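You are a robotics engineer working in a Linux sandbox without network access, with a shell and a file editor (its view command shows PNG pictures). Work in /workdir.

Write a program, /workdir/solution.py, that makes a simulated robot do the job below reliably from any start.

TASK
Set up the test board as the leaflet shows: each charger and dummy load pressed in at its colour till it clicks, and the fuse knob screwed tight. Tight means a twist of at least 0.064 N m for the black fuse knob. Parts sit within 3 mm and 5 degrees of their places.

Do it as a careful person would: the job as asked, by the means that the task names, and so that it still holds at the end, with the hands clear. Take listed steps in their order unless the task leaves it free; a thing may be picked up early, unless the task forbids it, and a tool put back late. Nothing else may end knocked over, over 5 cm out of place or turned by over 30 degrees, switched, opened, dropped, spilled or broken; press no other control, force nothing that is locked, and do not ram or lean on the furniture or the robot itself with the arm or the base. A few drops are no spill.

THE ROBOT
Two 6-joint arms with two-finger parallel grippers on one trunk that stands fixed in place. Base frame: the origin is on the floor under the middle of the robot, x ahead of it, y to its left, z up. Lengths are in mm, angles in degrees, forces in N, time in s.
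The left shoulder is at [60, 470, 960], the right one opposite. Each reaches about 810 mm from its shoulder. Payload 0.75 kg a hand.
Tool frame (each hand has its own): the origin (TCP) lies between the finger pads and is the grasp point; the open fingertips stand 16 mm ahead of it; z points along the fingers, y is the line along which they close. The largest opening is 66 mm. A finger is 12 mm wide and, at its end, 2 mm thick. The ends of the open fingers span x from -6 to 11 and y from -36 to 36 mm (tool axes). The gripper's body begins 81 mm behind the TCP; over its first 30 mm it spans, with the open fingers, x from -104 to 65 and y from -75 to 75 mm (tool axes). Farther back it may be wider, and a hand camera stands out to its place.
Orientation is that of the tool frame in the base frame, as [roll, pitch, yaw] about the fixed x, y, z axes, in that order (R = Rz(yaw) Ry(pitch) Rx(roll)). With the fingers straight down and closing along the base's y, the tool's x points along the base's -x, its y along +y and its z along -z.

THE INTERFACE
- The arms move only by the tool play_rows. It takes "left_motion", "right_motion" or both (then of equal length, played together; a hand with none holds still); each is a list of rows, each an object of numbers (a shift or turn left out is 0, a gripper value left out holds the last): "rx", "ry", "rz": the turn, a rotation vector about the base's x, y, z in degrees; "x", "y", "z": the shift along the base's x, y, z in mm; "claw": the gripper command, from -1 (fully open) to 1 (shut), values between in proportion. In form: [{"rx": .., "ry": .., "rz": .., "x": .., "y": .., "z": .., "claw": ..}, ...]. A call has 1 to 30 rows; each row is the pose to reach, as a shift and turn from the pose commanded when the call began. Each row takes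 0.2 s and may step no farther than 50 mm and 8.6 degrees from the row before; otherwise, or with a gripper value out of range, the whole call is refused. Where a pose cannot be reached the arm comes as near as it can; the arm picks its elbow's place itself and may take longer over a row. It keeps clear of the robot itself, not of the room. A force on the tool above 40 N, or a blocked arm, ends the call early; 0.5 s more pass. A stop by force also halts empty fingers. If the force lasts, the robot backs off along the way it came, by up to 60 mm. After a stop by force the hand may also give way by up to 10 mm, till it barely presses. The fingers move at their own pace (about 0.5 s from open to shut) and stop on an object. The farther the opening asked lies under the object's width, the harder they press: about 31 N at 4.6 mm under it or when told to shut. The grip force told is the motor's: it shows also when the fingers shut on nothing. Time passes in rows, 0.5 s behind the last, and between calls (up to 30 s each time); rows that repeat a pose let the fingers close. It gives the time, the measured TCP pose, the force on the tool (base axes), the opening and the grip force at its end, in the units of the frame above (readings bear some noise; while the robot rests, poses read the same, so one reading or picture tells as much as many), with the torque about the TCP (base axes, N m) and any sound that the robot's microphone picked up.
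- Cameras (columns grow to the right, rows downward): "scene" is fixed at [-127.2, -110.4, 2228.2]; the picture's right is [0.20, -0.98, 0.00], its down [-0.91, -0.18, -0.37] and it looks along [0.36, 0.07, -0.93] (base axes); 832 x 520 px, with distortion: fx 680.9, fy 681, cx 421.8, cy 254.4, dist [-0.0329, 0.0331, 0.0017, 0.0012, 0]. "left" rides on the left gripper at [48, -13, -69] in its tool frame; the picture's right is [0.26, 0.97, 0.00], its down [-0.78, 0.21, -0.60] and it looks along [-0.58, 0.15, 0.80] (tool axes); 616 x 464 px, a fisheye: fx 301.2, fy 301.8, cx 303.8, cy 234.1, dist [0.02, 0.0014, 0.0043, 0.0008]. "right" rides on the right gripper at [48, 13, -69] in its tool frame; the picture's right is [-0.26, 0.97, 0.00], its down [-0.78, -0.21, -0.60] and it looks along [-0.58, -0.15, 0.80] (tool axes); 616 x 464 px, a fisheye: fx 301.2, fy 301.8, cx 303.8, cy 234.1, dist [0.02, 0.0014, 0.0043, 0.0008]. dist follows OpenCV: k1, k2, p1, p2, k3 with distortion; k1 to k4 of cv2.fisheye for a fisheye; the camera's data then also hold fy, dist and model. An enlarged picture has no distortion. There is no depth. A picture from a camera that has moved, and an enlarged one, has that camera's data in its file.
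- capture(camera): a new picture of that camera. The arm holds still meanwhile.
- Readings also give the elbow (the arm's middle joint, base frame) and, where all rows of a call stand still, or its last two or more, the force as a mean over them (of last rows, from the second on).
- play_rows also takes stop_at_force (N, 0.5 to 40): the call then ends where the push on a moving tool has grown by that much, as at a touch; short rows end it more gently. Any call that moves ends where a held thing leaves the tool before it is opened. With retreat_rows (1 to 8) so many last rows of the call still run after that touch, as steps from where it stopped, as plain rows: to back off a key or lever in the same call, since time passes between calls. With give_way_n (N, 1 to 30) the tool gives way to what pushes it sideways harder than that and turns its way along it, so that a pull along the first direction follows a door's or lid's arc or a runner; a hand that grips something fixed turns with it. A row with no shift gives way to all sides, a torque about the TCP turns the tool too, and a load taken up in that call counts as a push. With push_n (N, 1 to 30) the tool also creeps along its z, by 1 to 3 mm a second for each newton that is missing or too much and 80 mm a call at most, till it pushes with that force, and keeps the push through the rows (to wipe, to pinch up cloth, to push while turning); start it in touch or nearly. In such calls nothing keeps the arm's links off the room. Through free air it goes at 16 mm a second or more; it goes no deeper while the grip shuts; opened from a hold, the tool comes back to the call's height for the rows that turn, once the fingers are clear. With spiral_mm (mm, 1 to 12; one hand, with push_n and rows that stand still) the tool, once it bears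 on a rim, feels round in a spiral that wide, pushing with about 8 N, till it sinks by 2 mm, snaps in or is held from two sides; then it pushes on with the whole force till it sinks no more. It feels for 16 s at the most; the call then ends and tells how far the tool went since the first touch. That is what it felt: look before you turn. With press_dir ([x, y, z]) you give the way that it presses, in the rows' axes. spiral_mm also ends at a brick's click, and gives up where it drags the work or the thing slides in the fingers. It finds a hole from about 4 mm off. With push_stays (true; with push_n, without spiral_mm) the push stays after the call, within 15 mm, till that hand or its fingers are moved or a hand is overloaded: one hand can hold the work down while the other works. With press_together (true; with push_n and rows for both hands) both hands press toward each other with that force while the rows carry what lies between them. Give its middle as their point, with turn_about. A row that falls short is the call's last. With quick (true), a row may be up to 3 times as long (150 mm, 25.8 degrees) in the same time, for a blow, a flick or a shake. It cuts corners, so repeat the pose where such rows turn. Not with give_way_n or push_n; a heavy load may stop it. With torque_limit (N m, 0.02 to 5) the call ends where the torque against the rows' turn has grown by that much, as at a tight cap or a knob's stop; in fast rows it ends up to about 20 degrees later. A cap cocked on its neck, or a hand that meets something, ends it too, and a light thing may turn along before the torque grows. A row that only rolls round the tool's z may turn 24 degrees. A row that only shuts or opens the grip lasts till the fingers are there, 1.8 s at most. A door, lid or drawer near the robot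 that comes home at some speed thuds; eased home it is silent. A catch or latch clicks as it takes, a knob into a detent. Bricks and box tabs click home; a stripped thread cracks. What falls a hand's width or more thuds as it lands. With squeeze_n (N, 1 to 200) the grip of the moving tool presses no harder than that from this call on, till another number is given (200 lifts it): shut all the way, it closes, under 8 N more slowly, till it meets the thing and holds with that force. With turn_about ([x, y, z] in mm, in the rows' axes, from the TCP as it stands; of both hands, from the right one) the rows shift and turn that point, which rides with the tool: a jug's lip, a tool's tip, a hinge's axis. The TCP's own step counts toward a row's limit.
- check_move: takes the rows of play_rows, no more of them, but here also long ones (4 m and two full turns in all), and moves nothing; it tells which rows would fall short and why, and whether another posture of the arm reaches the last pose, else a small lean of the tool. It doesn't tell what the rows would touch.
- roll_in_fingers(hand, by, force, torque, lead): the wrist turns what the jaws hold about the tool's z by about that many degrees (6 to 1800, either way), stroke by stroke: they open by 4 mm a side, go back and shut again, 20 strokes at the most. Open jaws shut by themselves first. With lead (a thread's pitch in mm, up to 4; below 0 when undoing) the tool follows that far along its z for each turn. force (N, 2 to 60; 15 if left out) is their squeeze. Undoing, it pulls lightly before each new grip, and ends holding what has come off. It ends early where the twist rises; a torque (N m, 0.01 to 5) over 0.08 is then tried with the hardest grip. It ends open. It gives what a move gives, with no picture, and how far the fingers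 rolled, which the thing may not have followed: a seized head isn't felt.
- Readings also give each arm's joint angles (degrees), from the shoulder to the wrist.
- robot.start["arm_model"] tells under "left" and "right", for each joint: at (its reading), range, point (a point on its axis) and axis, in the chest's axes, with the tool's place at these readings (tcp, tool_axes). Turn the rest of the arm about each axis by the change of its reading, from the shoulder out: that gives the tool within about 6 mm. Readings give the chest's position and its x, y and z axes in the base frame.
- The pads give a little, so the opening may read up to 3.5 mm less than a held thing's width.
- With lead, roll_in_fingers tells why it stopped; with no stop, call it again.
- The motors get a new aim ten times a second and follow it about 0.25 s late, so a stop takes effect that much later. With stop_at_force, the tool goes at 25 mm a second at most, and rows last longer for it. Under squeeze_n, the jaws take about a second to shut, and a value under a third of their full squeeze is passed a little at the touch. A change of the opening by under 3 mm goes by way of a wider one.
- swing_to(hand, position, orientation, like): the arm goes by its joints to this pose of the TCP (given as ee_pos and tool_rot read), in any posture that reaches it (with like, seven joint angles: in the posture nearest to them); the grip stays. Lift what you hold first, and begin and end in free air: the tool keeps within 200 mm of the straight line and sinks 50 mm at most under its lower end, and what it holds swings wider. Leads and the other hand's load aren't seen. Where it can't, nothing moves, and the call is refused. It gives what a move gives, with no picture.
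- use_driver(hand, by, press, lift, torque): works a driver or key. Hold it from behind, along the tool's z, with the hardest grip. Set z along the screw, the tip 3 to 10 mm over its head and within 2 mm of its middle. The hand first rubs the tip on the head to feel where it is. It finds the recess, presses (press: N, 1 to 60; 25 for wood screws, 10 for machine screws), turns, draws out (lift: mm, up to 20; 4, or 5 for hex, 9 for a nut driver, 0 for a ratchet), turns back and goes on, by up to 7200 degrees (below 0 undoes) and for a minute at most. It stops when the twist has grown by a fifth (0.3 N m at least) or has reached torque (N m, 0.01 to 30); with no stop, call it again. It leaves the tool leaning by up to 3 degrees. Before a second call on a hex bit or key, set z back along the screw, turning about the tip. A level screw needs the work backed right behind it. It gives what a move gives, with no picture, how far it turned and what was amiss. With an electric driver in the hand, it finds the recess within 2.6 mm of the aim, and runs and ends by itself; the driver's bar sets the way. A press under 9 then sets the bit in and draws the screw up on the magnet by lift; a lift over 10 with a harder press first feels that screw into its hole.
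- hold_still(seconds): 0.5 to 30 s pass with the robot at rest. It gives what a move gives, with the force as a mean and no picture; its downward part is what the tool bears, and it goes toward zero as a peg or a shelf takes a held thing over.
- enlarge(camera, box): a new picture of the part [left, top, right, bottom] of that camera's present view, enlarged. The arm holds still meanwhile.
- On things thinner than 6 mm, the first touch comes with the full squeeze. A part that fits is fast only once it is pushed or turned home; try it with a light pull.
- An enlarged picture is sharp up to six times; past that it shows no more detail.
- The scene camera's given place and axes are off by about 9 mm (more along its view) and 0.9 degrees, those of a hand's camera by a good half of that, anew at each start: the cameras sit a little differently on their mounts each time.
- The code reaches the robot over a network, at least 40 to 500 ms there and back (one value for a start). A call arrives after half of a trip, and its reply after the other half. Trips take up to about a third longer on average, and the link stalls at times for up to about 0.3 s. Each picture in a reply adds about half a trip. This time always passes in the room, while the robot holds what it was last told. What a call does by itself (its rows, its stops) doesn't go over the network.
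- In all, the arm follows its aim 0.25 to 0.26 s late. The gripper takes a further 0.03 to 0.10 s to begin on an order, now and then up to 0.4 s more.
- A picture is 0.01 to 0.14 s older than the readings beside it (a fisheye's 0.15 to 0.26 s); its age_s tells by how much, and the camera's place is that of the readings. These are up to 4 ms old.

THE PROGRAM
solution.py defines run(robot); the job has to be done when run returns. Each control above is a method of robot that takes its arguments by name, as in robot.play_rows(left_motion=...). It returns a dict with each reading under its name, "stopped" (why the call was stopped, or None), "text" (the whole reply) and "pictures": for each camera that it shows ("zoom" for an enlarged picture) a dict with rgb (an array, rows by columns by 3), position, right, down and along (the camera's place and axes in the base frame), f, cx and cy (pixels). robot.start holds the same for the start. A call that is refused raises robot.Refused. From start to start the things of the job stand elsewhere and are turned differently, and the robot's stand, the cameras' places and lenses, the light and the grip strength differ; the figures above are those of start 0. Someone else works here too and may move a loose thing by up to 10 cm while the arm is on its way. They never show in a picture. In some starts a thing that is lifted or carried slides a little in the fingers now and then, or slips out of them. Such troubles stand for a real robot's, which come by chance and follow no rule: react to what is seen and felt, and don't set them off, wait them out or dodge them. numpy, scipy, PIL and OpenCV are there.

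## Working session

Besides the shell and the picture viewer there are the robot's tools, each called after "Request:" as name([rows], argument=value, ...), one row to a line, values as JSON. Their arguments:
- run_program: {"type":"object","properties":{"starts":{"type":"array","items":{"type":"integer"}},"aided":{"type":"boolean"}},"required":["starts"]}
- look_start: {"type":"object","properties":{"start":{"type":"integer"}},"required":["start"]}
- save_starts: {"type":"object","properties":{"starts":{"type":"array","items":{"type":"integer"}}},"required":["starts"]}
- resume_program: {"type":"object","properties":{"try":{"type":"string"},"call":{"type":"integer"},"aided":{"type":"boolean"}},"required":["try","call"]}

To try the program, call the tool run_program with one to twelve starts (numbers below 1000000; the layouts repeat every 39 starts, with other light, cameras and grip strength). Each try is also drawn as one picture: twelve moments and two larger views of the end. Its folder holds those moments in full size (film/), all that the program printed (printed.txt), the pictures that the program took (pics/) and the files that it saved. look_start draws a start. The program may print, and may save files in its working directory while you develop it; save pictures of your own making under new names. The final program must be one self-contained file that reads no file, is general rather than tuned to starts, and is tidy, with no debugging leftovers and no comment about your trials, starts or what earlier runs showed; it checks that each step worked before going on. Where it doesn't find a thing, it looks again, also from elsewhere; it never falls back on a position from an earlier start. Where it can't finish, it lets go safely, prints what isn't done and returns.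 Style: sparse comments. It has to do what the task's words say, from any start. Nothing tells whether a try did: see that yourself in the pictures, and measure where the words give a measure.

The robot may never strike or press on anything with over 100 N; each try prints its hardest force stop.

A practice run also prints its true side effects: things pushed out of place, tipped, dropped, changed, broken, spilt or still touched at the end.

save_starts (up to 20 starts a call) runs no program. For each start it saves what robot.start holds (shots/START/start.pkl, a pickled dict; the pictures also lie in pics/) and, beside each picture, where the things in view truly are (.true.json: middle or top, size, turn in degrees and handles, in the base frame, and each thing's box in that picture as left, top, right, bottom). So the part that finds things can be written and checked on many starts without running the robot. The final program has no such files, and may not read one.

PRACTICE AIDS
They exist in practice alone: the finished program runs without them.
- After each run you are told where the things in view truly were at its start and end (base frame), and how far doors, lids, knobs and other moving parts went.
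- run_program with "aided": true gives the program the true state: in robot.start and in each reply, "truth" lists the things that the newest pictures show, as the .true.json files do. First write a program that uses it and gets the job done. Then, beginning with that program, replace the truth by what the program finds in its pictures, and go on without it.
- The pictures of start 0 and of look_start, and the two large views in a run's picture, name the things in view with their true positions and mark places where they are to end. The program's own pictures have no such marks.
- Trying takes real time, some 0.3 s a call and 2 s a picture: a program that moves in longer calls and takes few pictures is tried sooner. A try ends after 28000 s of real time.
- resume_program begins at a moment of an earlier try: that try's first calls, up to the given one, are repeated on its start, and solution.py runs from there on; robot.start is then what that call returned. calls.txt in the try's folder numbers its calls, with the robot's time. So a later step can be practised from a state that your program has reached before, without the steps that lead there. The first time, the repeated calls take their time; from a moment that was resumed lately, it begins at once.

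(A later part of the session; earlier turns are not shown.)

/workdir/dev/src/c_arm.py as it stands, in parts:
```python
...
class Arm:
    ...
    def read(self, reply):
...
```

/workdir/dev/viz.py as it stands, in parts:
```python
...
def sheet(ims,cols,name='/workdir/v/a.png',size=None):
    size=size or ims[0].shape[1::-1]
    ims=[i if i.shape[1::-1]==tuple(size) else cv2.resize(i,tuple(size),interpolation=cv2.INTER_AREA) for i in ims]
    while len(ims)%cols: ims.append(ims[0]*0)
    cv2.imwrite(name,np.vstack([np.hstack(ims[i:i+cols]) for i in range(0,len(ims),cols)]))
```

```bash
cd /workdir; ls -la dev dev/src; cat dev/src/a_geom.py dev/src/b_view.py
```

```text
dev:
total 249300
drwxr-xr-x 3 agent agent      4096 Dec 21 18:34 .
drwxr-xr-x 8 agent agent      4096 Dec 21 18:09 ..
-rw-r--r-- 1 agent agent      1983 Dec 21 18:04 base0.py
-rw-r--r-- 1 agent agent 127595156 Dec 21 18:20 cal.pkl
-rw-r--r-- 1 agent agent 127595190 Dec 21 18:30 cal2.pkl
-rw-r--r-- 1 agent agent      1173 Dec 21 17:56 e1.py
-rw-r--r-- 1 agent agent      1023 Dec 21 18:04 e2.py
-rw-r--r-- 1 agent agent      1664 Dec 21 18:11 e3.py
-rw-r--r-- 1 agent agent       833 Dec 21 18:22 e4.py
-rw-r--r-- 1 agent agent       817 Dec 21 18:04 kin0.py
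-rw-r--r-- 1 agent agent       226 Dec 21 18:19 lib.py
-rw-r--r-- 1 agent agent      1167 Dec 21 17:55 reach.py
drwxr-xr-x 2 agent agent      4096 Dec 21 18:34 src
-rw-r--r-- 1 agent agent      1268 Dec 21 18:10 t1.py
-rw-r--r-- 1 agent agent      1037 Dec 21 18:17 t2.py
-rw-r--r-- 1 agent agent      1527 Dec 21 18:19 t3.py
-rw-r--r-- 1 agent agent      1849 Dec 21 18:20 t4.py
-rw-r--r-- 1 agent agent      1837 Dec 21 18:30 t4b.py
-rw-r--r-- 1 agent agent      1148 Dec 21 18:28 t5.py
-rw-r--r-- 1 agent agent      1925 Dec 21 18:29 t6.py
-rw-r--r-- 1 agent agent      2598 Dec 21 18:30 t7.py
-rw-r--r-- 1 agent agent      1189 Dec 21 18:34 t8.py
-rw-r--r-- 1 agent agent       731 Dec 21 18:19 viz.py

dev/src:
total 44
drwxr-xr-x 2 agent agent  4096 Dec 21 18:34 .
drwxr-xr-x 3 agent agent  4096 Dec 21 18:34 ..
-rw-r--r-- 1 agent agent  1930 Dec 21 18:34 a_geom.py
-rw-r--r-- 1 agent agent  8474 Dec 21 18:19 b_view.py
-rw-r--r-- 1 agent agent 10868 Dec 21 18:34 c_arm.py
-rw-r--r-- 1 agent agent  5023 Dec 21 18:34 d_board.py
"""Sets up the charger test board: chargers first, then dummy loads, then the fuse knob."""
import itertools

import cv2
import numpy as np
from scipy import ndimage
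from scipy.optimize import least_squares
from scipy.spatial.transform import Rotation

X, Y, Z = np.eye(3)
TABLE = 750.0
COLOURS = ("red", "white", "blue", "yellow", "green")
SIDES = {"left": 1, "right": -1}


class Trouble(Exception):
    """A step did not work and may be tried again."""


# ---------------------------------------------------------------- geometry

def rot(vector):
    return Rotation.from_rotvec(np.radians(vector)).as_matrix()


def rotvec(R):
    return np.degrees(Rotation.from_matrix(R).as_rotvec())


def pose(p=(0, 0, 0), R=np.eye(3)):
    T = np.eye(4)
    T[:3, :3], T[:3, 3] = R, p
    return T


def flat_pose(x, y, z, yaw):
    return pose((x, y, z), rot(Z * yaw))


def inv(T):
    return pose(-T[:3, :3].T @ T[:3, 3], T[:3, :3].T)


def apply(T, points):
    return np.asarray(points, float) @ T[:3, :3].T + T[:3, 3]


def shifted(T, shift):
    return pose(T[:3, 3] + shift, T[:3, :3])


def turned(T, vector, about):
    R = rot(vector)
    return pose(about + R @ (T[:3, 3] - about), R @ T[:3, :3])


def norm(v):
    return np.linalg.norm(v, axis=-1)


def unit(v):
    return v / np.maximum(norm(v), 1e-9)[..., None]


def heading(v):
    return np.degrees(np.arctan2(v[..., 1], v[..., 0]))


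def wrap(angle):
    return (angle + 180) % 360 - 180


def angle_between(a, b):
    return np.degrees(np.arccos(np.clip(unit(a) @ unit(b), -1, 1)))


def turn_onto(a, b):
    """The smallest rotation vector that takes direction a to b."""
    return unit(np.cross(a, b)) * angle_between(a, b)


def gap(A, B):
    """Distance and angle between two poses."""
    return norm(A[:3, 3] - B[:3, 3]), norm(rotvec(A[:3, :3] @ B[:3, :3].T))


def corners(low, high):
    return np.array(list(itertools.product(*zip(low, high))), float)


# ---------------------------------------------------------------- pictures and edge fitting

class View:
    """A picture with its camera; T takes camera coordinates to the base frame."""

    def __init__(self, picture, T=None):
        self.rgb = np.ascontiguousarray(picture["rgb"])
        self.size = np.array(self.rgb.shape[1::-1])
        self.f = np.array([picture["f"], picture.get("fy", picture["f"])], float)
        self.centre = np.array([picture["cx"], picture["cy"]], float)
        self.dist = picture.get("dist")
        self.fisheye = picture.get("model") == "fisheye"
        axes = np.array([picture["right"], picture["down"], picture["along"]]).T
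        self.T = pose(picture["position"], Rotation.from_matrix(axes).as_matrix()) if T is None else T
        self.blurred = {}
        self.hidden = np.zeros(self.rgb.shape[:2], np.uint8)

    @property
    def eye(self):
        return self.T[:3, 3]

    def project(self, points):
        c = (np.asarray(points, float) - self.eye) @ self.T[:3, :3]
        xy = c[..., :2] / np.maximum(c[..., 2:], 1.0)
        if self.dist is not None:
            k, r = self.dist, np.maximum(norm(xy), 1e-9)[..., None]
            if self.fisheye:
                t = np.arctan(r)
                xy = xy / r * t * (1 + k[0] * t ** 2 + k[1] * t ** 4 + k[2] * t ** 6 + k[3] * t ** 8)
            else:
                r = np.minimum(r, 1.2)
                xy = xy * (1 + k[0] * r ** 2 + k[1] * r ** 4 + 2 * (xy @ k[[3, 2]])[..., None]) + r ** 2 * k[[3, 2]]
        return xy * self.f + self.centre

    def on_level(self, pixel, z):
        """Where the ray through a pixel of an enlarged picture meets the height z."""
        ray = self.T[:3, :3] @ np.append((np.asarray(pixel) - self.centre) / self.f, 1)
        return self.eye + ray * (z - self.eye[2]) / ray[2]

    def scale(self, point):
        """Pixels per millimetre at a point."""
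        return self.f[0] / max((point - self.eye) @ self.T[:3, 2], 10)

    def inside(self, pixels, margin=2):
        return np.all((pixels >= margin) & (pixels <= self.size - 1 - margin), axis=-1)

    def image(self, sigma):
        if sigma not in self.blurred:
            self.blurred[sigma] = cv2.GaussianBlur(self.rgb.astype(np.float32), (0, 0), sigma)
        return self.blurred[sigma]

    def outline(self, points):
        return cv2.convexHull(np.clip(self.project(points), -3e4, 3e4).astype(np.float32))[:, 0]

    def mask(self, points):
        """The pixels covered by the convex hull of the points."""
        out = np.zeros_like(self.hidden)
        cv2.fillConvexPoly(out, np.round(self.outline(points) * 8).astype(np.int32), 1, shift=3)
        return out

    def hide(self, points, grow=3):
        if np.min((points - self.eye) @ self.T[:3, 2]) > 2:
            self.hidden |= cv2.dilate(self.mask(points), np.ones((2 * grow + 1,) * 2, np.uint8))

    def free(self, pixels):
        index = np.clip(np.round(pixels).astype(int), 0, self.size - 1)
        return self.inside(pixels) & (self.hidden[index[..., 1], index[..., 0]] == 0)


def sample(image, pixels):
    pixels = np.asarray(pixels, np.float32)
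    return cv2.remap(image, pixels[..., 0], pixels[..., 1], cv2.INTER_LINEAR, borderMode=cv2.BORDER_REPLICATE)


# An edge is an array of rows: point, tangent, sense, group. Seen from outside, the sense is
# +1 where the left of the tangent is brighter, -1 where it is darker, and 0 where either may be.

def edge(points, tangents, sense=0, group=0):
    points = np.asarray(points, float)
    rest = np.broadcast_to([sense, group], (len(points), 2))
    return np.hstack([points, unit(np.broadcast_to(tangents, points.shape).astype(float)), rest])


def line(a, b, step, sense=0, group=0):
    a, b = np.array(a, float), np.array(b, float)
    n = max(2, int(norm(b - a) / step))
    return edge(a + (np.arange(n)[:, None] + 0.5) / n * (b - a), b - a, sense, group)


def circle(centre, radius, n, sense=0, group=0):
    t = np.arange(n) * 2 * np.pi / n
    out = np.stack([np.cos(t), np.sin(t), 0 * t], 1)
    return edge(np.array(centre) + radius * out, np.cross(Z, out), sense, group)


def rectangle(centre, half, corner, step, sense=0, group=0):
    ends = np.array(centre) + np.array([(-1, -1, 0), (1, -1, 0), (1, 1, 0), (-1, 1, 0)]) * (*half, 0)
    return np.vstack([line(a + unit(b - a) * corner, b - unit(b - a) * corner, step, sense, group)
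                      for a, b in zip(ends, np.roll(ends, -1, 0))])


def measure(view, edges, T, reach):
    """Looks across each edge point for the nearest strong step in the picture."""
    points = apply(T, edges[:, :3])
    pixels = view.project(points)
    along = view.project(points + 0.1 * edges[:, 3:6] @ T[:3, :3].T) - pixels
    normals = unit(along)[:, ::-1] * (1, -1)
    seen = view.free(pixels) & (norm(along) > 1e-3) & ((points - view.eye) @ view.T[:3, 2] > 10)
    edges, pixels, normals, along = edges[seen], pixels[seen], normals[seen], unit(along[seen])
    if len(edges) < 3:
        return edges[:0], pixels[:0], normals[:0], np.zeros(0)
    offsets = np.arange(-np.ceil(reach) - 2, np.ceil(reach) + 3)
    across = pixels[:, None] + offsets[:, None] * normals[:, None]
    image = view.image(0.8 if reach < 6 else 1.5)
    profile = sum(sample(image, across + k * along[:, None]) for k in (-1.5, 0, 1.5)) / 3
    step = (profile[:, 2:] - profile[:, :-2]) / 2
    size = norm(step)
    size = np.where(edges[:, 6:7] * step.sum(2) < 0, 0, size) * view.free(across[:, 1:-1])
    offsets = offsets[1:-1]
    peaks = (size[:, 1:-1] >= size[:, :-2]) & (size[:, 1:-1] > size[:, 2:])
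    merit = peaks * np.sqrt(size[:, 1:-1]) * np.exp(-0.5 * (offsets[1:-1] / reach) ** 2)
    i, k = np.arange(len(edges)), merit.argmax(1) + 1
    before, top, after = size[i, k - 1], size[i, k], size[i, k + 1]
    offset = offsets[k] + np.clip(0.5 * (before - after) / np.minimum(before - 2 * top + after, -1e-6), -1, 1)
    strength = np.where(merit.max(1) > 0, top, 0)
    return edges, pixels + offset[:, None] * normals, normals, strength


class Fit:
    """A pose found in pictures, with the share of edge points that agree with it."""

    def __init__(self, T, hits, groups, spread):
        self.T, self.hits, self.groups, self.spread = T, hits, groups, spread
        self.count = int(hits.sum())
        self.share = self.count / max(len(hits), 1)

    def share_of(self, group):
        chosen = self.groups == group
        return self.hits[chosen].mean() if chosen.sum() >= 3 else np.nan


def fit_edges(views, model, T, reaches=(12, 8, 5, 3, 2, 2), sigma=(20, 20, 20, 10, 10, 10), prior=None, axes=np.eye(3)):
    """Moves the model's pose till its edges lie on those of the pictures.

    model(eye) gives the edges seen from a point of the model's frame. sigma tells how far the pose
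    may differ from the prior, as shifts along and turns about the given axes."""
    prior = T if prior is None else prior
    basis = np.kron(np.eye(2), axes.T) / np.array(sigma, float)[:, None]
    for reach in reaches:
        found = [measure(v, model(apply(inv(T), v.eye)), T, reach) for v in views]
        strength = np.concatenate([m[3] for m in found])
        trust = np.clip((strength - 0.8) / 3, 0, 1)
        if len(trust) < 6:
            return Fit(T, np.zeros(1, bool), np.zeros(1), np.full(6, 99.0))
        for width in (1.2, 0.8, 0.6):
            J, miss = [], []
            for view, (edges, targets, normals, _) in zip(views, found):
                points = apply(T, edges[:, :3])
                pixels = view.project(points)
                slope = np.stack([((view.project(points + 0.05 * a) - pixels) * normals).sum(1) for a in np.eye(3)], 1) / 0.05
                J.append(np.hstack([slope, np.radians(np.cross(points - T[:3, 3], slope))]))
                miss.append(((targets - pixels) * normals).sum(1))
            J, miss = np.vstack(J), np.concatenate(miss)
            weight = trust * np.clip(1 - (miss / (width * reach + 0.4)) ** 2, 0, 1) ** 2 / (0.7 + 0.3 * reach) ** 2
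            back = np.r_[prior[:3, 3] - T[:3, 3], rotvec(prior[:3, :3] @ T[:3, :3].T)]
            H = J.T @ (J * weight[:, None]) + basis.T @ basis
            step = np.linalg.solve(H, J.T @ (weight * miss) + basis.T @ basis @ back)
            T = pose(T[:3, 3] + step[:3], rot(step[3:]) @ T[:3, :3])
    hits = (np.abs(miss - J @ step) < 1.3) & (trust > 0.15)
    return Fit(T, hits, np.concatenate([m[0][:, 7] for m in found]), np.sqrt(np.diag(np.linalg.inv(H))))
```

```bash
cd /workdir; cat dev/src/c_arm.py dev/src/d_board.py dev/lib.py dev/viz.py
```

```text
# ---------------------------------------------------------------- arms

UPPER, FORE, HAND = np.array([60.0, 0, 300]), 300.0, 199.7
JOINT_LOW = np.array([-170, -95, 24, -160, 14, -168.0])
JOINT_HIGH = np.array([170, 66, 165, 160, 118, 168.0])
FRICTION = np.array([0.28, 0.62, 0.48, 0.22, 0.2, 0.25])    # lag of a moving joint, degrees
STIFFNESS = np.array([80, 200, 200, 60, 80, 17.0])          # N m per radian
OPEN = 66.0


def shoulder(side):
    return np.array([60.0, 470 * SIDES[side], 959.9])


def spin(axis, angle):
    """Rotation matrices about y (axis 1) or z (axis 2) for any array of angles."""
    angle = np.radians(angle)
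    i, j = (2, 0) if axis == 1 else (0, 1)
    R = np.zeros(np.shape(angle) + (3, 3))
    R[..., axis, axis] = 1
    R[..., i, i] = R[..., j, j] = np.cos(angle)
    R[..., j, i], R[..., i, j] = np.sin(angle), -np.sin(angle)
    return R


def chain(side, q):
    """Elbow, wrist and tool pose for joint angles (last axis)."""
    q = np.moveaxis(np.asarray(q, float), -1, 0)
    waist = spin(2, q[0])
    elbow = shoulder(side) + waist @ spin(1, q[1]) @ UPPER
    fore = waist @ spin(1, q[1] + q[2])
    wrist = elbow + FORE * fore[..., 2]
    T = np.zeros(q.shape[1:] + (4, 4))
    T[..., :3, :3] = fore @ spin(2, q[3]) @ spin(1, q[4]) @ spin(2, q[5])
    T[..., :3, 3], T[..., 3, 3] = wrist + HAND * T[..., :3, 2], 1
    return elbow, wrist, T


def forward(side, q):
    return chain(side, q)[2]


def inverse(side, T):
    """Joint angles (elbow up, wrist bent forward) for tool poses; a stretched elbow where out of reach."""
    w = T[..., :3, 3] - HAND * T[..., :3, 2] - shoulder(side)
    a, d, lean = norm(UPPER), norm(w), np.degrees(np.arctan2(UPPER[0], UPPER[2]))
    bend = np.arccos(np.clip((d ** 2 - a ** 2 - FORE ** 2) / (2 * a * FORE), -1, 1))
    upper = np.arctan2(norm(w[..., :2]), w[..., 2]) - np.arctan2(FORE * np.sin(bend), a + FORE * np.cos(bend))
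    q = [heading(w), np.degrees(upper) - lean, np.degrees(bend) + lean]
    M = np.swapaxes(spin(2, q[0]) @ spin(1, q[1] + q[2]), -1, -2) @ T[..., :3, :3]
    q += [heading(M[..., :, 2]), np.degrees(np.arccos(np.clip(M[..., 2, 2], -1, 1))),
          np.degrees(np.arctan2(M[..., 2, 1], -M[..., 2, 0]))]
    return np.stack(q, -1)


def jacobian(side, q, point):
    """Millimetres of a point that rides on the tool, and degrees of turn, per degree of each joint."""
    T = forward(side, q)
    moves = forward(side, q + 1e-3 * np.eye(6)) @ inv(T)
    return np.array([np.r_[apply(M, point) - point, rotvec(M[:3, :3])] for M in moves]).T / 1e-3


def tool_axes(yaw, tilt=0.0, roll=0.0):
    """Fingers down, leaning by tilt toward the heading yaw, then rolled about their own axis."""
    return spin(2, yaw) @ spin(1, 180 - np.asarray(tilt, float)) @ spin(2, roll)


class Arm:
    """One arm, with what has been learned about its joint offsets, camera mount and friction."""

    def __init__(self, robot, side):
        self.robot, self.side = robot, side
        self.offset, self.mount = np.zeros(6), np.eye(4)
        self.lag = np.zeros(6)
        self.sounds = []
        self.read(robot.start)
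        self.command = self.q.copy()
        self.lens = robot.start["pictures"][side]
        self.camera_place = inv(forward(side, self.q)) @ View(self.lens).T

    def read(self, reply):
        R = Rotation.from_euler("xyz", reply[self.side + "_tool_rot"], degrees=True).as_matrix()
        self.q = inverse(self.side, pose(reply[self.side + "_ee_pos"], R))
        self.force = np.array(reply[self.side + "_ft_force"])
        self.torque = np.array(reply[self.side + "_ft_torque"])
        self.width = reply[self.side + "_gripper_width"]
        self.reply = reply
        self.sounds += [row for row in reply["text"].lower().splitlines() if "sound" in row or "heard" in row]

    @property
    def tool(self):
        return forward(self.side, self.q + self.offset)

    @property
    def camera(self):
        return self.camera_place @ self.mount

    def joints(self, T):
        return inverse(self.side, T) - self.offset

    def reaches(self, T, margin=0.0):
        q = self.joints(T)
        return np.all((q > JOINT_LOW + margin) & (q < JOINT_HIGH - margin), axis=-1)

    def play(self, commands, width=None, **options):
        """Plays joint commands as rows; returns why the robot stopped, if it did."""
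        path = [self.command]
        for q in commands:
            distance, angle = gap(forward(self.side, path[-1]), forward(self.side, q))
            n = int(max(distance / 42, angle / 7, np.abs(q - path[-1]).max() / 9)) + 1
            path += list(np.linspace(path[-1], q, n + 1)[1:])
        for k in range(1, len(path), 30):
            start, rows = forward(self.side, self.command), []
            for T in forward(self.side, np.array(path[k:k + 30])):
                values = np.r_[T[:3, 3] - start[:3, 3], rotvec(T[:3, :3] @ start[:3, :3].T)]
                rows.append(dict(zip(("x", "y", "z", "rx", "ry", "rz"), values.round(3).tolist())))
                if width is not None:
                    rows[-1]["claw"] = float(np.clip(1 - 2 * width / OPEN, -1, 1))
            self.read(self.robot.play_rows(**{self.side + "_motion": rows}, **options))
            self.command = path[k:k + 30][-1]
            if self.reply["stopped"]:
                self.forget_command()
                return self.reply["stopped"]
        return None

    def forget_command(self):
        self.command, self.lag = self.q.copy(), np.zeros(6)

    def follow(self, path, learn=True, width=None, **options):
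        """Moves along joint positions, leading each joint by its friction."""
        commands, last, way = [], self.q, np.zeros(6)
        for q in path:
            now = np.sign(q - last) * (np.abs(q - last) > 0.02)
            way = np.where(now == 0, way, now)
            commands.append(q + self.lag + FRICTION * way)
            last = q
        stopped = self.play(commands + commands[-1:], width, **options)
        if learn and not stopped:
            self.lag = np.where(way == 0, self.lag, self.command - self.q - FRICTION * way)
        return stopped

    def straight(self, T, step=20.0, start=None):
        """Joint positions along the straight line to a pose."""
        start = self.tool if start is None else start
        distance, angle = gap(start, T)
        turn = rotvec(T[:3, :3] @ start[:3, :3].T)
        parts = np.linspace(0, 1, int(max(distance / step, angle / (0.3 * step))) + 2)[1:]
        return self.joints(np.array([pose(start[:3, 3] + t * (T[:3, 3] - start[:3, 3]), rot(t * turn) @ start[:3, :3])
                                     for t in parts]))

    def move(self, T, step=20.0, **options):
        path = self.straight(T, step)
        if np.abs(np.diff(np.vstack([self.q, path]), axis=0)).max() > 40 or path[:, 2].min() < 13:
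            raise Trouble("the arm cannot follow that line")
        if self.follow(path, **options):
            raise Trouble("the arm was stopped: " + self.reply["stopped"])

    def settle(self, T, point=None, within=(0.8, 0.8, 0.8), angle=0.8, tries=8):
        """Corrects in small steps till the tool's point is where the pose puts it, using few joints for each step."""
        point = np.zeros(3) if point is None else point
        scale = np.r_[within, [angle] * 3]
        for attempt in range(tries + 1):
            now = self.tool
            miss = np.r_[apply(T, point) - apply(now, point), rotvec(T[:3, :3] @ now[:3, :3].T)] / scale
            if max(norm(miss[:2]), abs(miss[2]), norm(miss[3:])) < 1:
                return True
            if attempt == tries:
                return False
            J = jacobian(self.side, self.q + self.offset, apply(now, point)) / scale[:, None]
            options = []
            for used in itertools.product((0, 1), repeat=6):
                step = np.linalg.lstsq(J * used, miss, rcond=None)[0]
                options.append((norm(miss - J @ step) ** 2 + 0.07 ** 2 * ((J * used) ** 2).sum(), step))
            if self.follow([self.q + min(options, key=lambda option: option[0])[1]]):
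                raise Trouble("the arm was stopped: " + self.reply["stopped"])

    def grip(self, width, **options):
        self.play([self.command] * 4, width, **options)

    def view(self, T=None):
        """The whole view that the camera would have at a tool pose, without a new picture."""
        return View(self.lens, (self.tool if T is None else T) @ self.camera)

    def look(self, points, least=70):
        """An enlarged picture around the points."""
        whole = self.view()
        picture = self.robot.enlarge(camera=self.side, box=zoom_box(whole, points, least, 215))["pictures"]["zoom"]
        view = View(picture)
        view.q, view.told = self.q, inv(forward(self.side, self.q)) @ view.T
        view.T = self.tool @ view.told @ self.mount
        for finger in finger_hulls(self.width):
            view.hide(apply(self.tool, finger), 6)
        return view

    def calibrate(self, sightings, board, certainty):
        """Fits joint offsets and camera mount to sightings (q, told camera place, board in the camera).

        Returns the board's place (x, y, yaw), of which the given one is known to the certainty."""
        def misses(x):
            mount, B = pose(x[6:9], rot(x[9:12])), board_pose(board + x[12:])
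            out = [x / np.r_[2, 0.5, 0.5, 3, 3, 3, 5, 5, 5, 0.4, 0.4, 0.4, certainty]]
            for q, told, seen in sightings:
                found = forward(self.side, q + x[:6]) @ told @ mount @ seen
                near = apply(inv(seen), (0, 0, 150)) * (1, 1, 0)
                out.append(np.r_[(apply(found, near) - apply(B, near)) / 0.25, rotvec(found[:3, :3] @ B[:3, :3].T) / 0.1])
            return np.concatenate(out)
        x = least_squares(misses, np.zeros(15), loss="soft_l1", f_scale=2.0).x
        self.offset, self.mount = x[:6], pose(x[6:9], rot(x[9:12]))
        return board + x[12:]


def zoom_box(view, points, least, radius=None):
    """A square box of the picture around the points."""
    pixels = view.project(points)
    low, high = np.zeros(2), view.size.astype(float)
    if radius:
        low, high = view.centre - radius, view.centre + radius
    pixels = np.clip(pixels, low, high)
    half = min(max(np.ptp(pixels, axis=0).max(), least) / 2, (high - low).min() / 2)
    middle = np.clip((pixels.min(0) + pixels.max(0)) / 2, low + half, high - half)
    return [int(v) for v in np.r_[np.ceil(middle - half), middle + half]]


def finger_hulls(width):
    """Convex pieces of the two fingers in the tool's frame."""
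    sections = [(16, -6, 6.5, 2.5), (-22, -13, 22, 17), (-50, -18, 34, 24)]
    return [np.array([(x, sign * (width / 2 + y), z) for z, back, front, thick in pair for x in (back, front) for y in (0, thick)])
            for sign in (-1, 1) for pair in zip(sections, sections[1:])]


# ---------------------------------------------------------------- colours

def colour_maps(rgb):
    """Masks of the materials on the bench, judged against the colour of the bench's own wood."""
    logs = np.log(rgb + 3.0)
    warm, cool, light = logs[..., 0] - logs[..., 1], logs[..., 2] - logs[..., 1], logs[..., 1]
    wood = (warm > 0.18) & (warm < 0.55) & (cool < -0.75) & (light > 3.3)
    wood_warm, wood_light = (np.median(a[wood]) if wood.sum() > 1500 else usual for a, usual in ((warm, 0.3), (light, 4.4)))
    warm, light = warm - wood_warm, light - wood_light
    grey = (warm > -0.8) & (warm < -0.3) & (cool > -0.08) & (cool < 0.45)
    return {"red": (warm > 0.45) & (cool > -0.45),
            "green": (warm < -0.85) & (cool < -0.15),
            "blue": (warm < -0.55) & (cool > 0.55),
            "yellow": (warm < -0.14) & (warm > -0.5) & (cool < -0.6),
            "white": grey & (light > 0.15),
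            "grey": grey & (light > -0.85) & (light <= 0.15),
            "black": (light < -0.7) & (warm < -0.15) & (warm > -0.8) & (cool > -0.25) & (cool < 0.5),
            "bench": (warm >= -0.14) & (warm < 0.3) & (cool < -0.62),
            "block": (warm > -0.34) & (warm < 0.0) & (cool > -0.5) & (cool < -0.03) & (light > -0.7)}


class Plan:
    """A view laid flat on a level, as a grid over the base frame's x (rows) and y (columns)."""

    def __init__(self, view, z, low, high, cell):
        self.low, self.cell = np.array(low, float), cell
        x, y = np.meshgrid(*(np.arange(a, b, cell) for a, b in zip(low, high)), indexing="ij")
        self.points = np.stack([x, y, 0 * x + z], -1)
        pixels = view.project(self.points)
        self.seen = view.free(pixels) & ((self.points - view.eye) @ view.T[:3, 2] > 10)
        self.rgb = sample(view.image(0.6), pixels)
        self.maps = {name: m & self.seen for name, m in colour_maps(self.rgb).items()}

    def matches(self, paint, radius, yaws, keep):
        """The best places (x, y, yaw) for a flat pattern; paint(x, y) gives each material's weights."""
        n = int(radius / self.cell)
        x, y = np.meshgrid(*[np.arange(-n, n + 1) * self.cell] * 2, indexing="ij")
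        scores = []
        for c, s in zip(np.cos(np.radians(yaws)), np.sin(np.radians(yaws))):
            pattern = paint(c * x + s * y, c * y - s * x)
            scores.append(sum(cv2.filter2D(self.maps[name].astype(np.float32), -1, weights.astype(np.float32),
                                           borderType=cv2.BORDER_CONSTANT) for name, weights in pattern.items()))
        scores, found = np.array(scores), []
        for _ in range(keep):
            k, i, j = np.unravel_index(scores.argmax(), scores.shape)
            found.append((np.r_[self.points[i, j, :2], yaws[k]], scores[k, i, j]))
            m = int(25 / self.cell)
            scores[np.abs(wrap(yaws - yaws[k])) < 15, max(i - m, 0):i + m, max(j - m, 0):j + m] = -1
        return found


# ---------------------------------------------------------------- the board

BOARD_HALF, BOARD_TOP = np.array([189.8, 55.0]), TABLE + 45
SOCKETS = {colour: np.array([-150.0 + 60 * i, 10, 0]) for i, colour in enumerate(COLOURS)}
FUSE = np.array([153.0, 10, 0])
BOARD_BOX = corners((*-BOARD_HALF, -45), (*BOARD_HALF, 0))
BOARD_EDGES = np.vstack(
    [rectangle((0, 0, 0), BOARD_HALF, 3, 6), circle(FUSE - 0.1, 15.8, 30, -1) * (1, 1, 0, 1, 1, 1, 1, 1)]
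    + [part for s in SOCKETS.values() for part in (
        rectangle(s - 0.11 * Y, (24.26, 20.3), 6, 3, 1), rectangle(s - 36.13 * Y, (24.49, 7.5), 2.5, 3),
        circle(s - 9.5 * X, 3.15, 10, -1), circle(s + 9.5 * X, 3.15, 10, -1))])


def board_pose(place):
    return flat_pose(place[0], place[1], BOARD_TOP, place[2])


def place_of(T):
    return np.r_[T[:2, 3], heading(T[:3, 0])]


def paint_board(x, y):
    pattern = {c: (np.abs(x - s[0]) < 24) & (np.abs(y + 26) < 7.5) for c, s in SOCKETS.items()}
    pattern["white"] = pattern["white"] | np.any([(np.abs(x - s[0]) < 24) & (np.abs(y - 10) < 20) for s in SOCKETS.values()], 0)
    pattern["grey"] = (np.abs(x) < BOARD_HALF[0]) & (np.abs(y) < BOARD_HALF[1]) & ~np.any(list(pattern.values()), 0)
    return {name: m / m.sum() * (0.25 if name in ("white", "grey") else 0.125) for name, m in pattern.items()}


def fit_board(view, T, rough=False, **options):
    reaches = (30, 20, 12, 8, 5, 3, 2, 2) if rough else (8, 5, 3, 2, 2)
    return fit_edges([view], lambda eye: BOARD_EDGES, T, reaches, **options)


def search_board(view, near=None, **options):
    """The best fit of the board anywhere on the bench, or around a place where it should be."""
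    if near is None:
        plan, yaws = Plan(view, BOARD_TOP, (100, -500), (950, 600), 4.0), np.arange(0, 360, 4.0)
    else:
        plan, yaws = Plan(view, BOARD_TOP, near[:2] - 320, near[:2] + 320, 4.0), near[2] + np.arange(-42, 43, 3.0)
    fits = [fit_board(view, board_pose(place), True, **options) for place, _ in plan.matches(paint_board, 200, yaws, 3)]
    return max(fits, key=lambda fit: fit.count * fit.share)

import glob,pickle,json,time
for _f in sorted(glob.glob('/workdir/dev/src/*.py')): exec(compile(open(_f).read(),_f,'exec'))
exec(open('/workdir/dev/viz.py').read())
np.set_printoptions(precision=2,suppress=True,linewidth=200)
import cv2, numpy as np
def draw(view, model, T, gain=1.5, im=None, col=(0,255,255)):
    if im is None: im=cv2.convertScaleAbs(view.rgb[...,::-1],alpha=gain)
    e=model(apply(inv(T),view.eye))
    for u in view.project(apply(T,e[:,:3])):
        if view.inside(u): cv2.circle(im,tuple(np.round(u*8).astype(int)),8,col if view.free(u) else (255,0,255),-1,cv2.LINE_AA,3)
    return im
def sheet(ims,cols,name='/workdir/v/a.png',size=None):
    size=size or ims[0].shape[1::-1]
    ims=[i if i.shape[1::-1]==tuple(size) else cv2.resize(i,tuple(size),interpolation=cv2.INTER_AREA) for i in ims]
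    while len(ims)%cols: ims.append(ims[0]*0)
    cv2.imwrite(name,np.vstack([np.hstack(ims[i:i+cols]) for i in range(0,len(ims),cols)]))
```

View /workdir/start0/pics/000_scene.png

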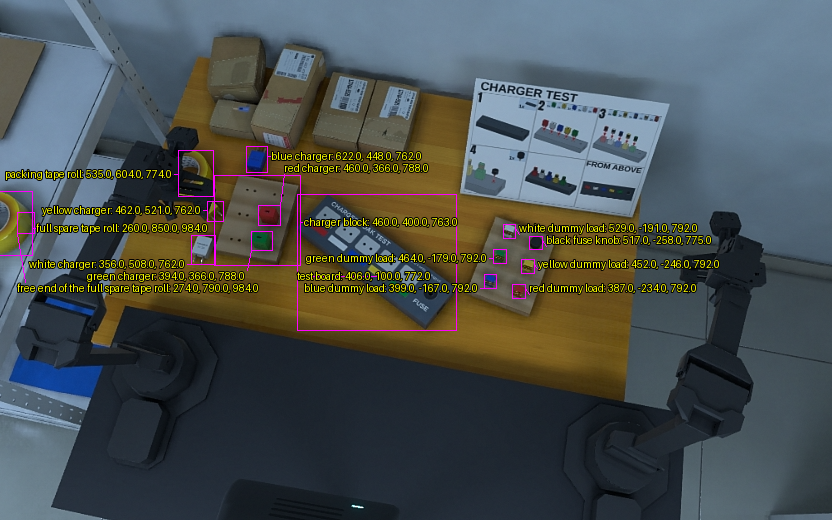

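```bash
cd /workdir; ls shots/0 shots/0/pics; cat shots/0/pics/*scene*.true.json | head -c 5000; ls runs; cat dev/e4.py; cat dev/t8.py
```

```text
shots/0:
pics
start.pkl

shots/0/pics:
000_left.json
000_left.png
000_left.true.json
000_right.json
000_right.png
000_right.true.json
000_scene.json
000_scene.png
000_scene.true.json
{"time_s": 0.0, "things": [{"name": "test board", "centre": [406.0, 100.0, 772.0], "size": [380.0, 110.0, 45.0], "yaw": -117.0, "tilt": 0, "foot_top_z": [750.0, 795.0], "box": [297, 194, 456, 330]}, {"name": "red charger", "centre": [460.0, 366.0, 788.0], "size": [36.0, 24.0, 63.0], "yaw": -90.0, "tilt": 0, "foot_top_z": [757.0, 820.0], "box": [258, 205, 280, 225]}, {"name": "red dummy load", "centre": [387.0, -234.0, 792.0], "size": [22.0, 14.0, 44.0], "yaw": -101.0, "tilt": 0, "foot_top_z": [769.0, 814.0], "box": [512, 284, 525, 298]}, {"name": "white charger", "centre": [356.0, 508.0, 762.0], "size": [36.0, 24.0, 63.0], "yaw": 87.0, "tilt": 90, "foot_top_z": [750.0, 774.0], "box": [191, 235, 215, 264]}, {"name": "white dummy load", "centre": [529.0, -191.0, 792.0], "size": [22.0, 14.0, 44.0], "yaw": -101.0, "tilt": 0, "foot_top_z": [769.0, 814.0], "box": [503, 224, 515, 238]}, {"name": "blue charger", "centre": [622.0, 448.0, 762.0], "size": [36.0, 24.0, 63.0], "yaw": 88.0, "tilt": 90, "foot_top_z": [750.0, 774.0], "box": [246, 146, 267, 172]}, {"name": "blue dummy load", "centre": [399.0, -167.0, 792.0], "size": [22.0, 14.0, 44.0], "yaw": -101.0, "tilt": 0, "foot_top_z": [769.0, 814.0], "box": [484, 274, 496, 288]}, {"name": "yellow charger", "centre": [462.0, 521.0, 762.0], "size": [36.0, 24.0, 63.0], "yaw": 148.0, "tilt": 90, "foot_top_z": [750.0, 774.0], "box": [207, 201, 223, 221]}, {"name": "yellow dummy load", "centre": [452.0, -246.0,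 792.0], "size": [22.0, 14.0, 44.0], "yaw": -101.0, "tilt": 0, "foot_top_z": [769.0, 814.0], "box": [521, 259, 534, 273]}, {"name": "green charger", "centre": [394.0, 366.0, 788.0], "size": [36.0, 24.0, 63.0], "yaw": -90.0, "tilt": 0, "foot_top_z": [757.0, 820.0], "box": [251, 231, 272, 250]}, {"name": "green dummy load", "centre": [464.0, -179.0, 792.0], "size": [22.0, 14.0, 44.0], "yaw": -101.0, "tilt": 0, "foot_top_z": [769.0, 814.0], "box": [493, 249, 506, 263]}, {"name": "black fuse knob", "centre": [517.0, -258.0, 775.0], "size": [26.0, 26.0, 37.0], "yaw": -101.0, "tilt": 0, "foot_top_z": [757.0, 794.0], "box": [529, 236, 542, 249]}, {"name": "charger block", "centre": [460.0, 400.0, 763.0], "size": [150.0, 200.0, 26.0], "yaw": -90.0, "tilt": 0, "foot_top_z": [750.0, 776.0], "box": [214, 175, 300, 265]}, {"name": "free end of the full spare tape roll", "centre": [274.0, 790.0, 984.0], "moves": "turns", "axis": [0.0, 0.0, -1.0], "pivot": [260.0, 790.0, 984.0], "now": 0.0, "shut_open": [-10.0, 178.0], "box": [17, 212, 34, 233]}, {"name": "packing tape roll", "centre": [535.0, 604.0, 774.0], "size": [120.0, 120.0, 48.0], "yaw": -77.0, "tilt": 0, "foot_top_z": [750.0, 798.0], "box": [178, 150, 213, 196]}, {"name": "full spare tape roll", "centre": [260.0, 850.0, 984.0], "size": [120.0, 120.0, 48.0], "yaw": -90.0, "tilt": 0, "foot_top_z": [960.0, 1008.0], "box": [-7, 191, 32, 255]}]}002_start1
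004_start0
005_start0
006_start0
007_start0
007_start12
007_start2
008_start0
def run(robot):
    np.set_printoptions(precision=2,suppress=True,linewidth=200)
    out=[]
    arm=Arm(robot,'left'); K=Kin(robot.start['arm_model']['left'])
    arm.go([400,160,900],tool(-42,0),it=1); arm.go([400,140,850],tool(-42,0),it=2)
    qc=K.ik(arm.cp,arm.cR,arm.q[[0,1,3,4,5,6]])
    def step(j,d,pic=True):
        qc[j]+=d; p,R,_=K.fk(qc); arm.cmd(p,R,n=2,hold=1)
        z=robot.enlarge(camera='left',box=[110,10,500,400])['pictures']['zoom'] if pic else None
        out.append(dict(j=j,pic=z,p=arm.p,R=arm.R,q=arm.q,qc=qc.copy(),f=arm.f,t=arm.log[-1]['t']))
    for j in range(6):
        step(j,-2 if j in(1,2) else 2)
        sg=-1 if j in (1,2) else 1
        for d in [-.6,-.6,-.6,-.6,-1,.6,.6,.6,.6,1]: step(j,d*sg)
        step(j,-2*sg,False)
    pickle.dump((out,robot.start['arm_model']),open('log.pkl','wb'))
exec(open('lib.py').read())
# FK check
for s in (0,1,5):
    st=pickle.load(open(f'../shots/{s}/start.pkl','rb'))
    for side in SIDES:
        m=st['arm_model'][side]; sg=-SIDES[side]; q=np.array(m['at'])[[0,1,3,4,5,6]]*[sg,1,1,sg,1,sg]
        T=forward(side,q); print(T[:3,3]-m['tcp']-[0,0,959.9], abs(T[:3,:3].T-m['tool_axes']).max().round(4), inverse(side,T)-q)
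res=pickle.load(open('cal2.pkl','rb'))
for s in res:
    st=pickle.load(open(f'../shots/{s}/start.pkl','rb'))
    class Rb: start=st
    for side in SIDES:
        a=Arm(Rb,side); S=[]; t=time.time(); sh=[]
        for o,B,T,n,_,_ in res[s]:
            if o['side']!=side: continue
            v=View(o['pic']); Tt=pose(o['p'],o['R'])
            for h in finger_hulls(66): v.hide(apply(Tt,h),6)
            f=search_board(v,place_of(B)+[20,-15,1],sigma=(30,30,15,5,5,5)); sh.append(f.share)
            if f.share>.75: S.append((inverse(side,Tt),inv(Tt)@v.T,inv(v.T)@f.T))
        print(s,side,np.array(sh),'%.1fs'%(time.time()-t))
        for n in (3,5,14):
            t=time.time(); b=a.calibrate(S[:n],place_of(B)+[20,-15,1],(25,25,1.5)); print('   ',n,b-place_of(B),a.offset,a.mount[:3,3],'%.1fs'%(time.time()-t))
```

```bash
cd /workdir/dev; cat > t9.py <<'E'
exec(open('lib.py').read())
ims=[cv2.convertScaleAbs(cv2.imread(f'../runs/005_start0/pics/{k}_zoom.png'),alpha=1.5) for k in ('004','008','013','016')]
sheet(ims,2)
E
python3 t9.py; ls ../runs/005_start0/pics ../runs/004_start0/pics | head -80
```

```text
../runs/004_start0/pics:
000_left.json
000_left.png
000_right.json
000_right.png
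000_scene.json
000_scene.png
001_zoom.json
001_zoom.png
002_zoom.json
002_zoom.png
003_zoom.json
003_zoom.png
004_zoom.json
004_zoom.png
005_zoom.json
005_zoom.png
006_zoom.json
006_zoom.png

../runs/005_start0/pics:
000_left.json
000_left.png
000_right.json
000_right.png
000_scene.json
000_scene.png
003_left.json
003_left.png
004_zoom.json
004_zoom.png
008_zoom.json
008_zoom.png
012_right.json
012_right.png
013_zoom.json
013_zoom.png
016_zoom.json
016_zoom.png
```

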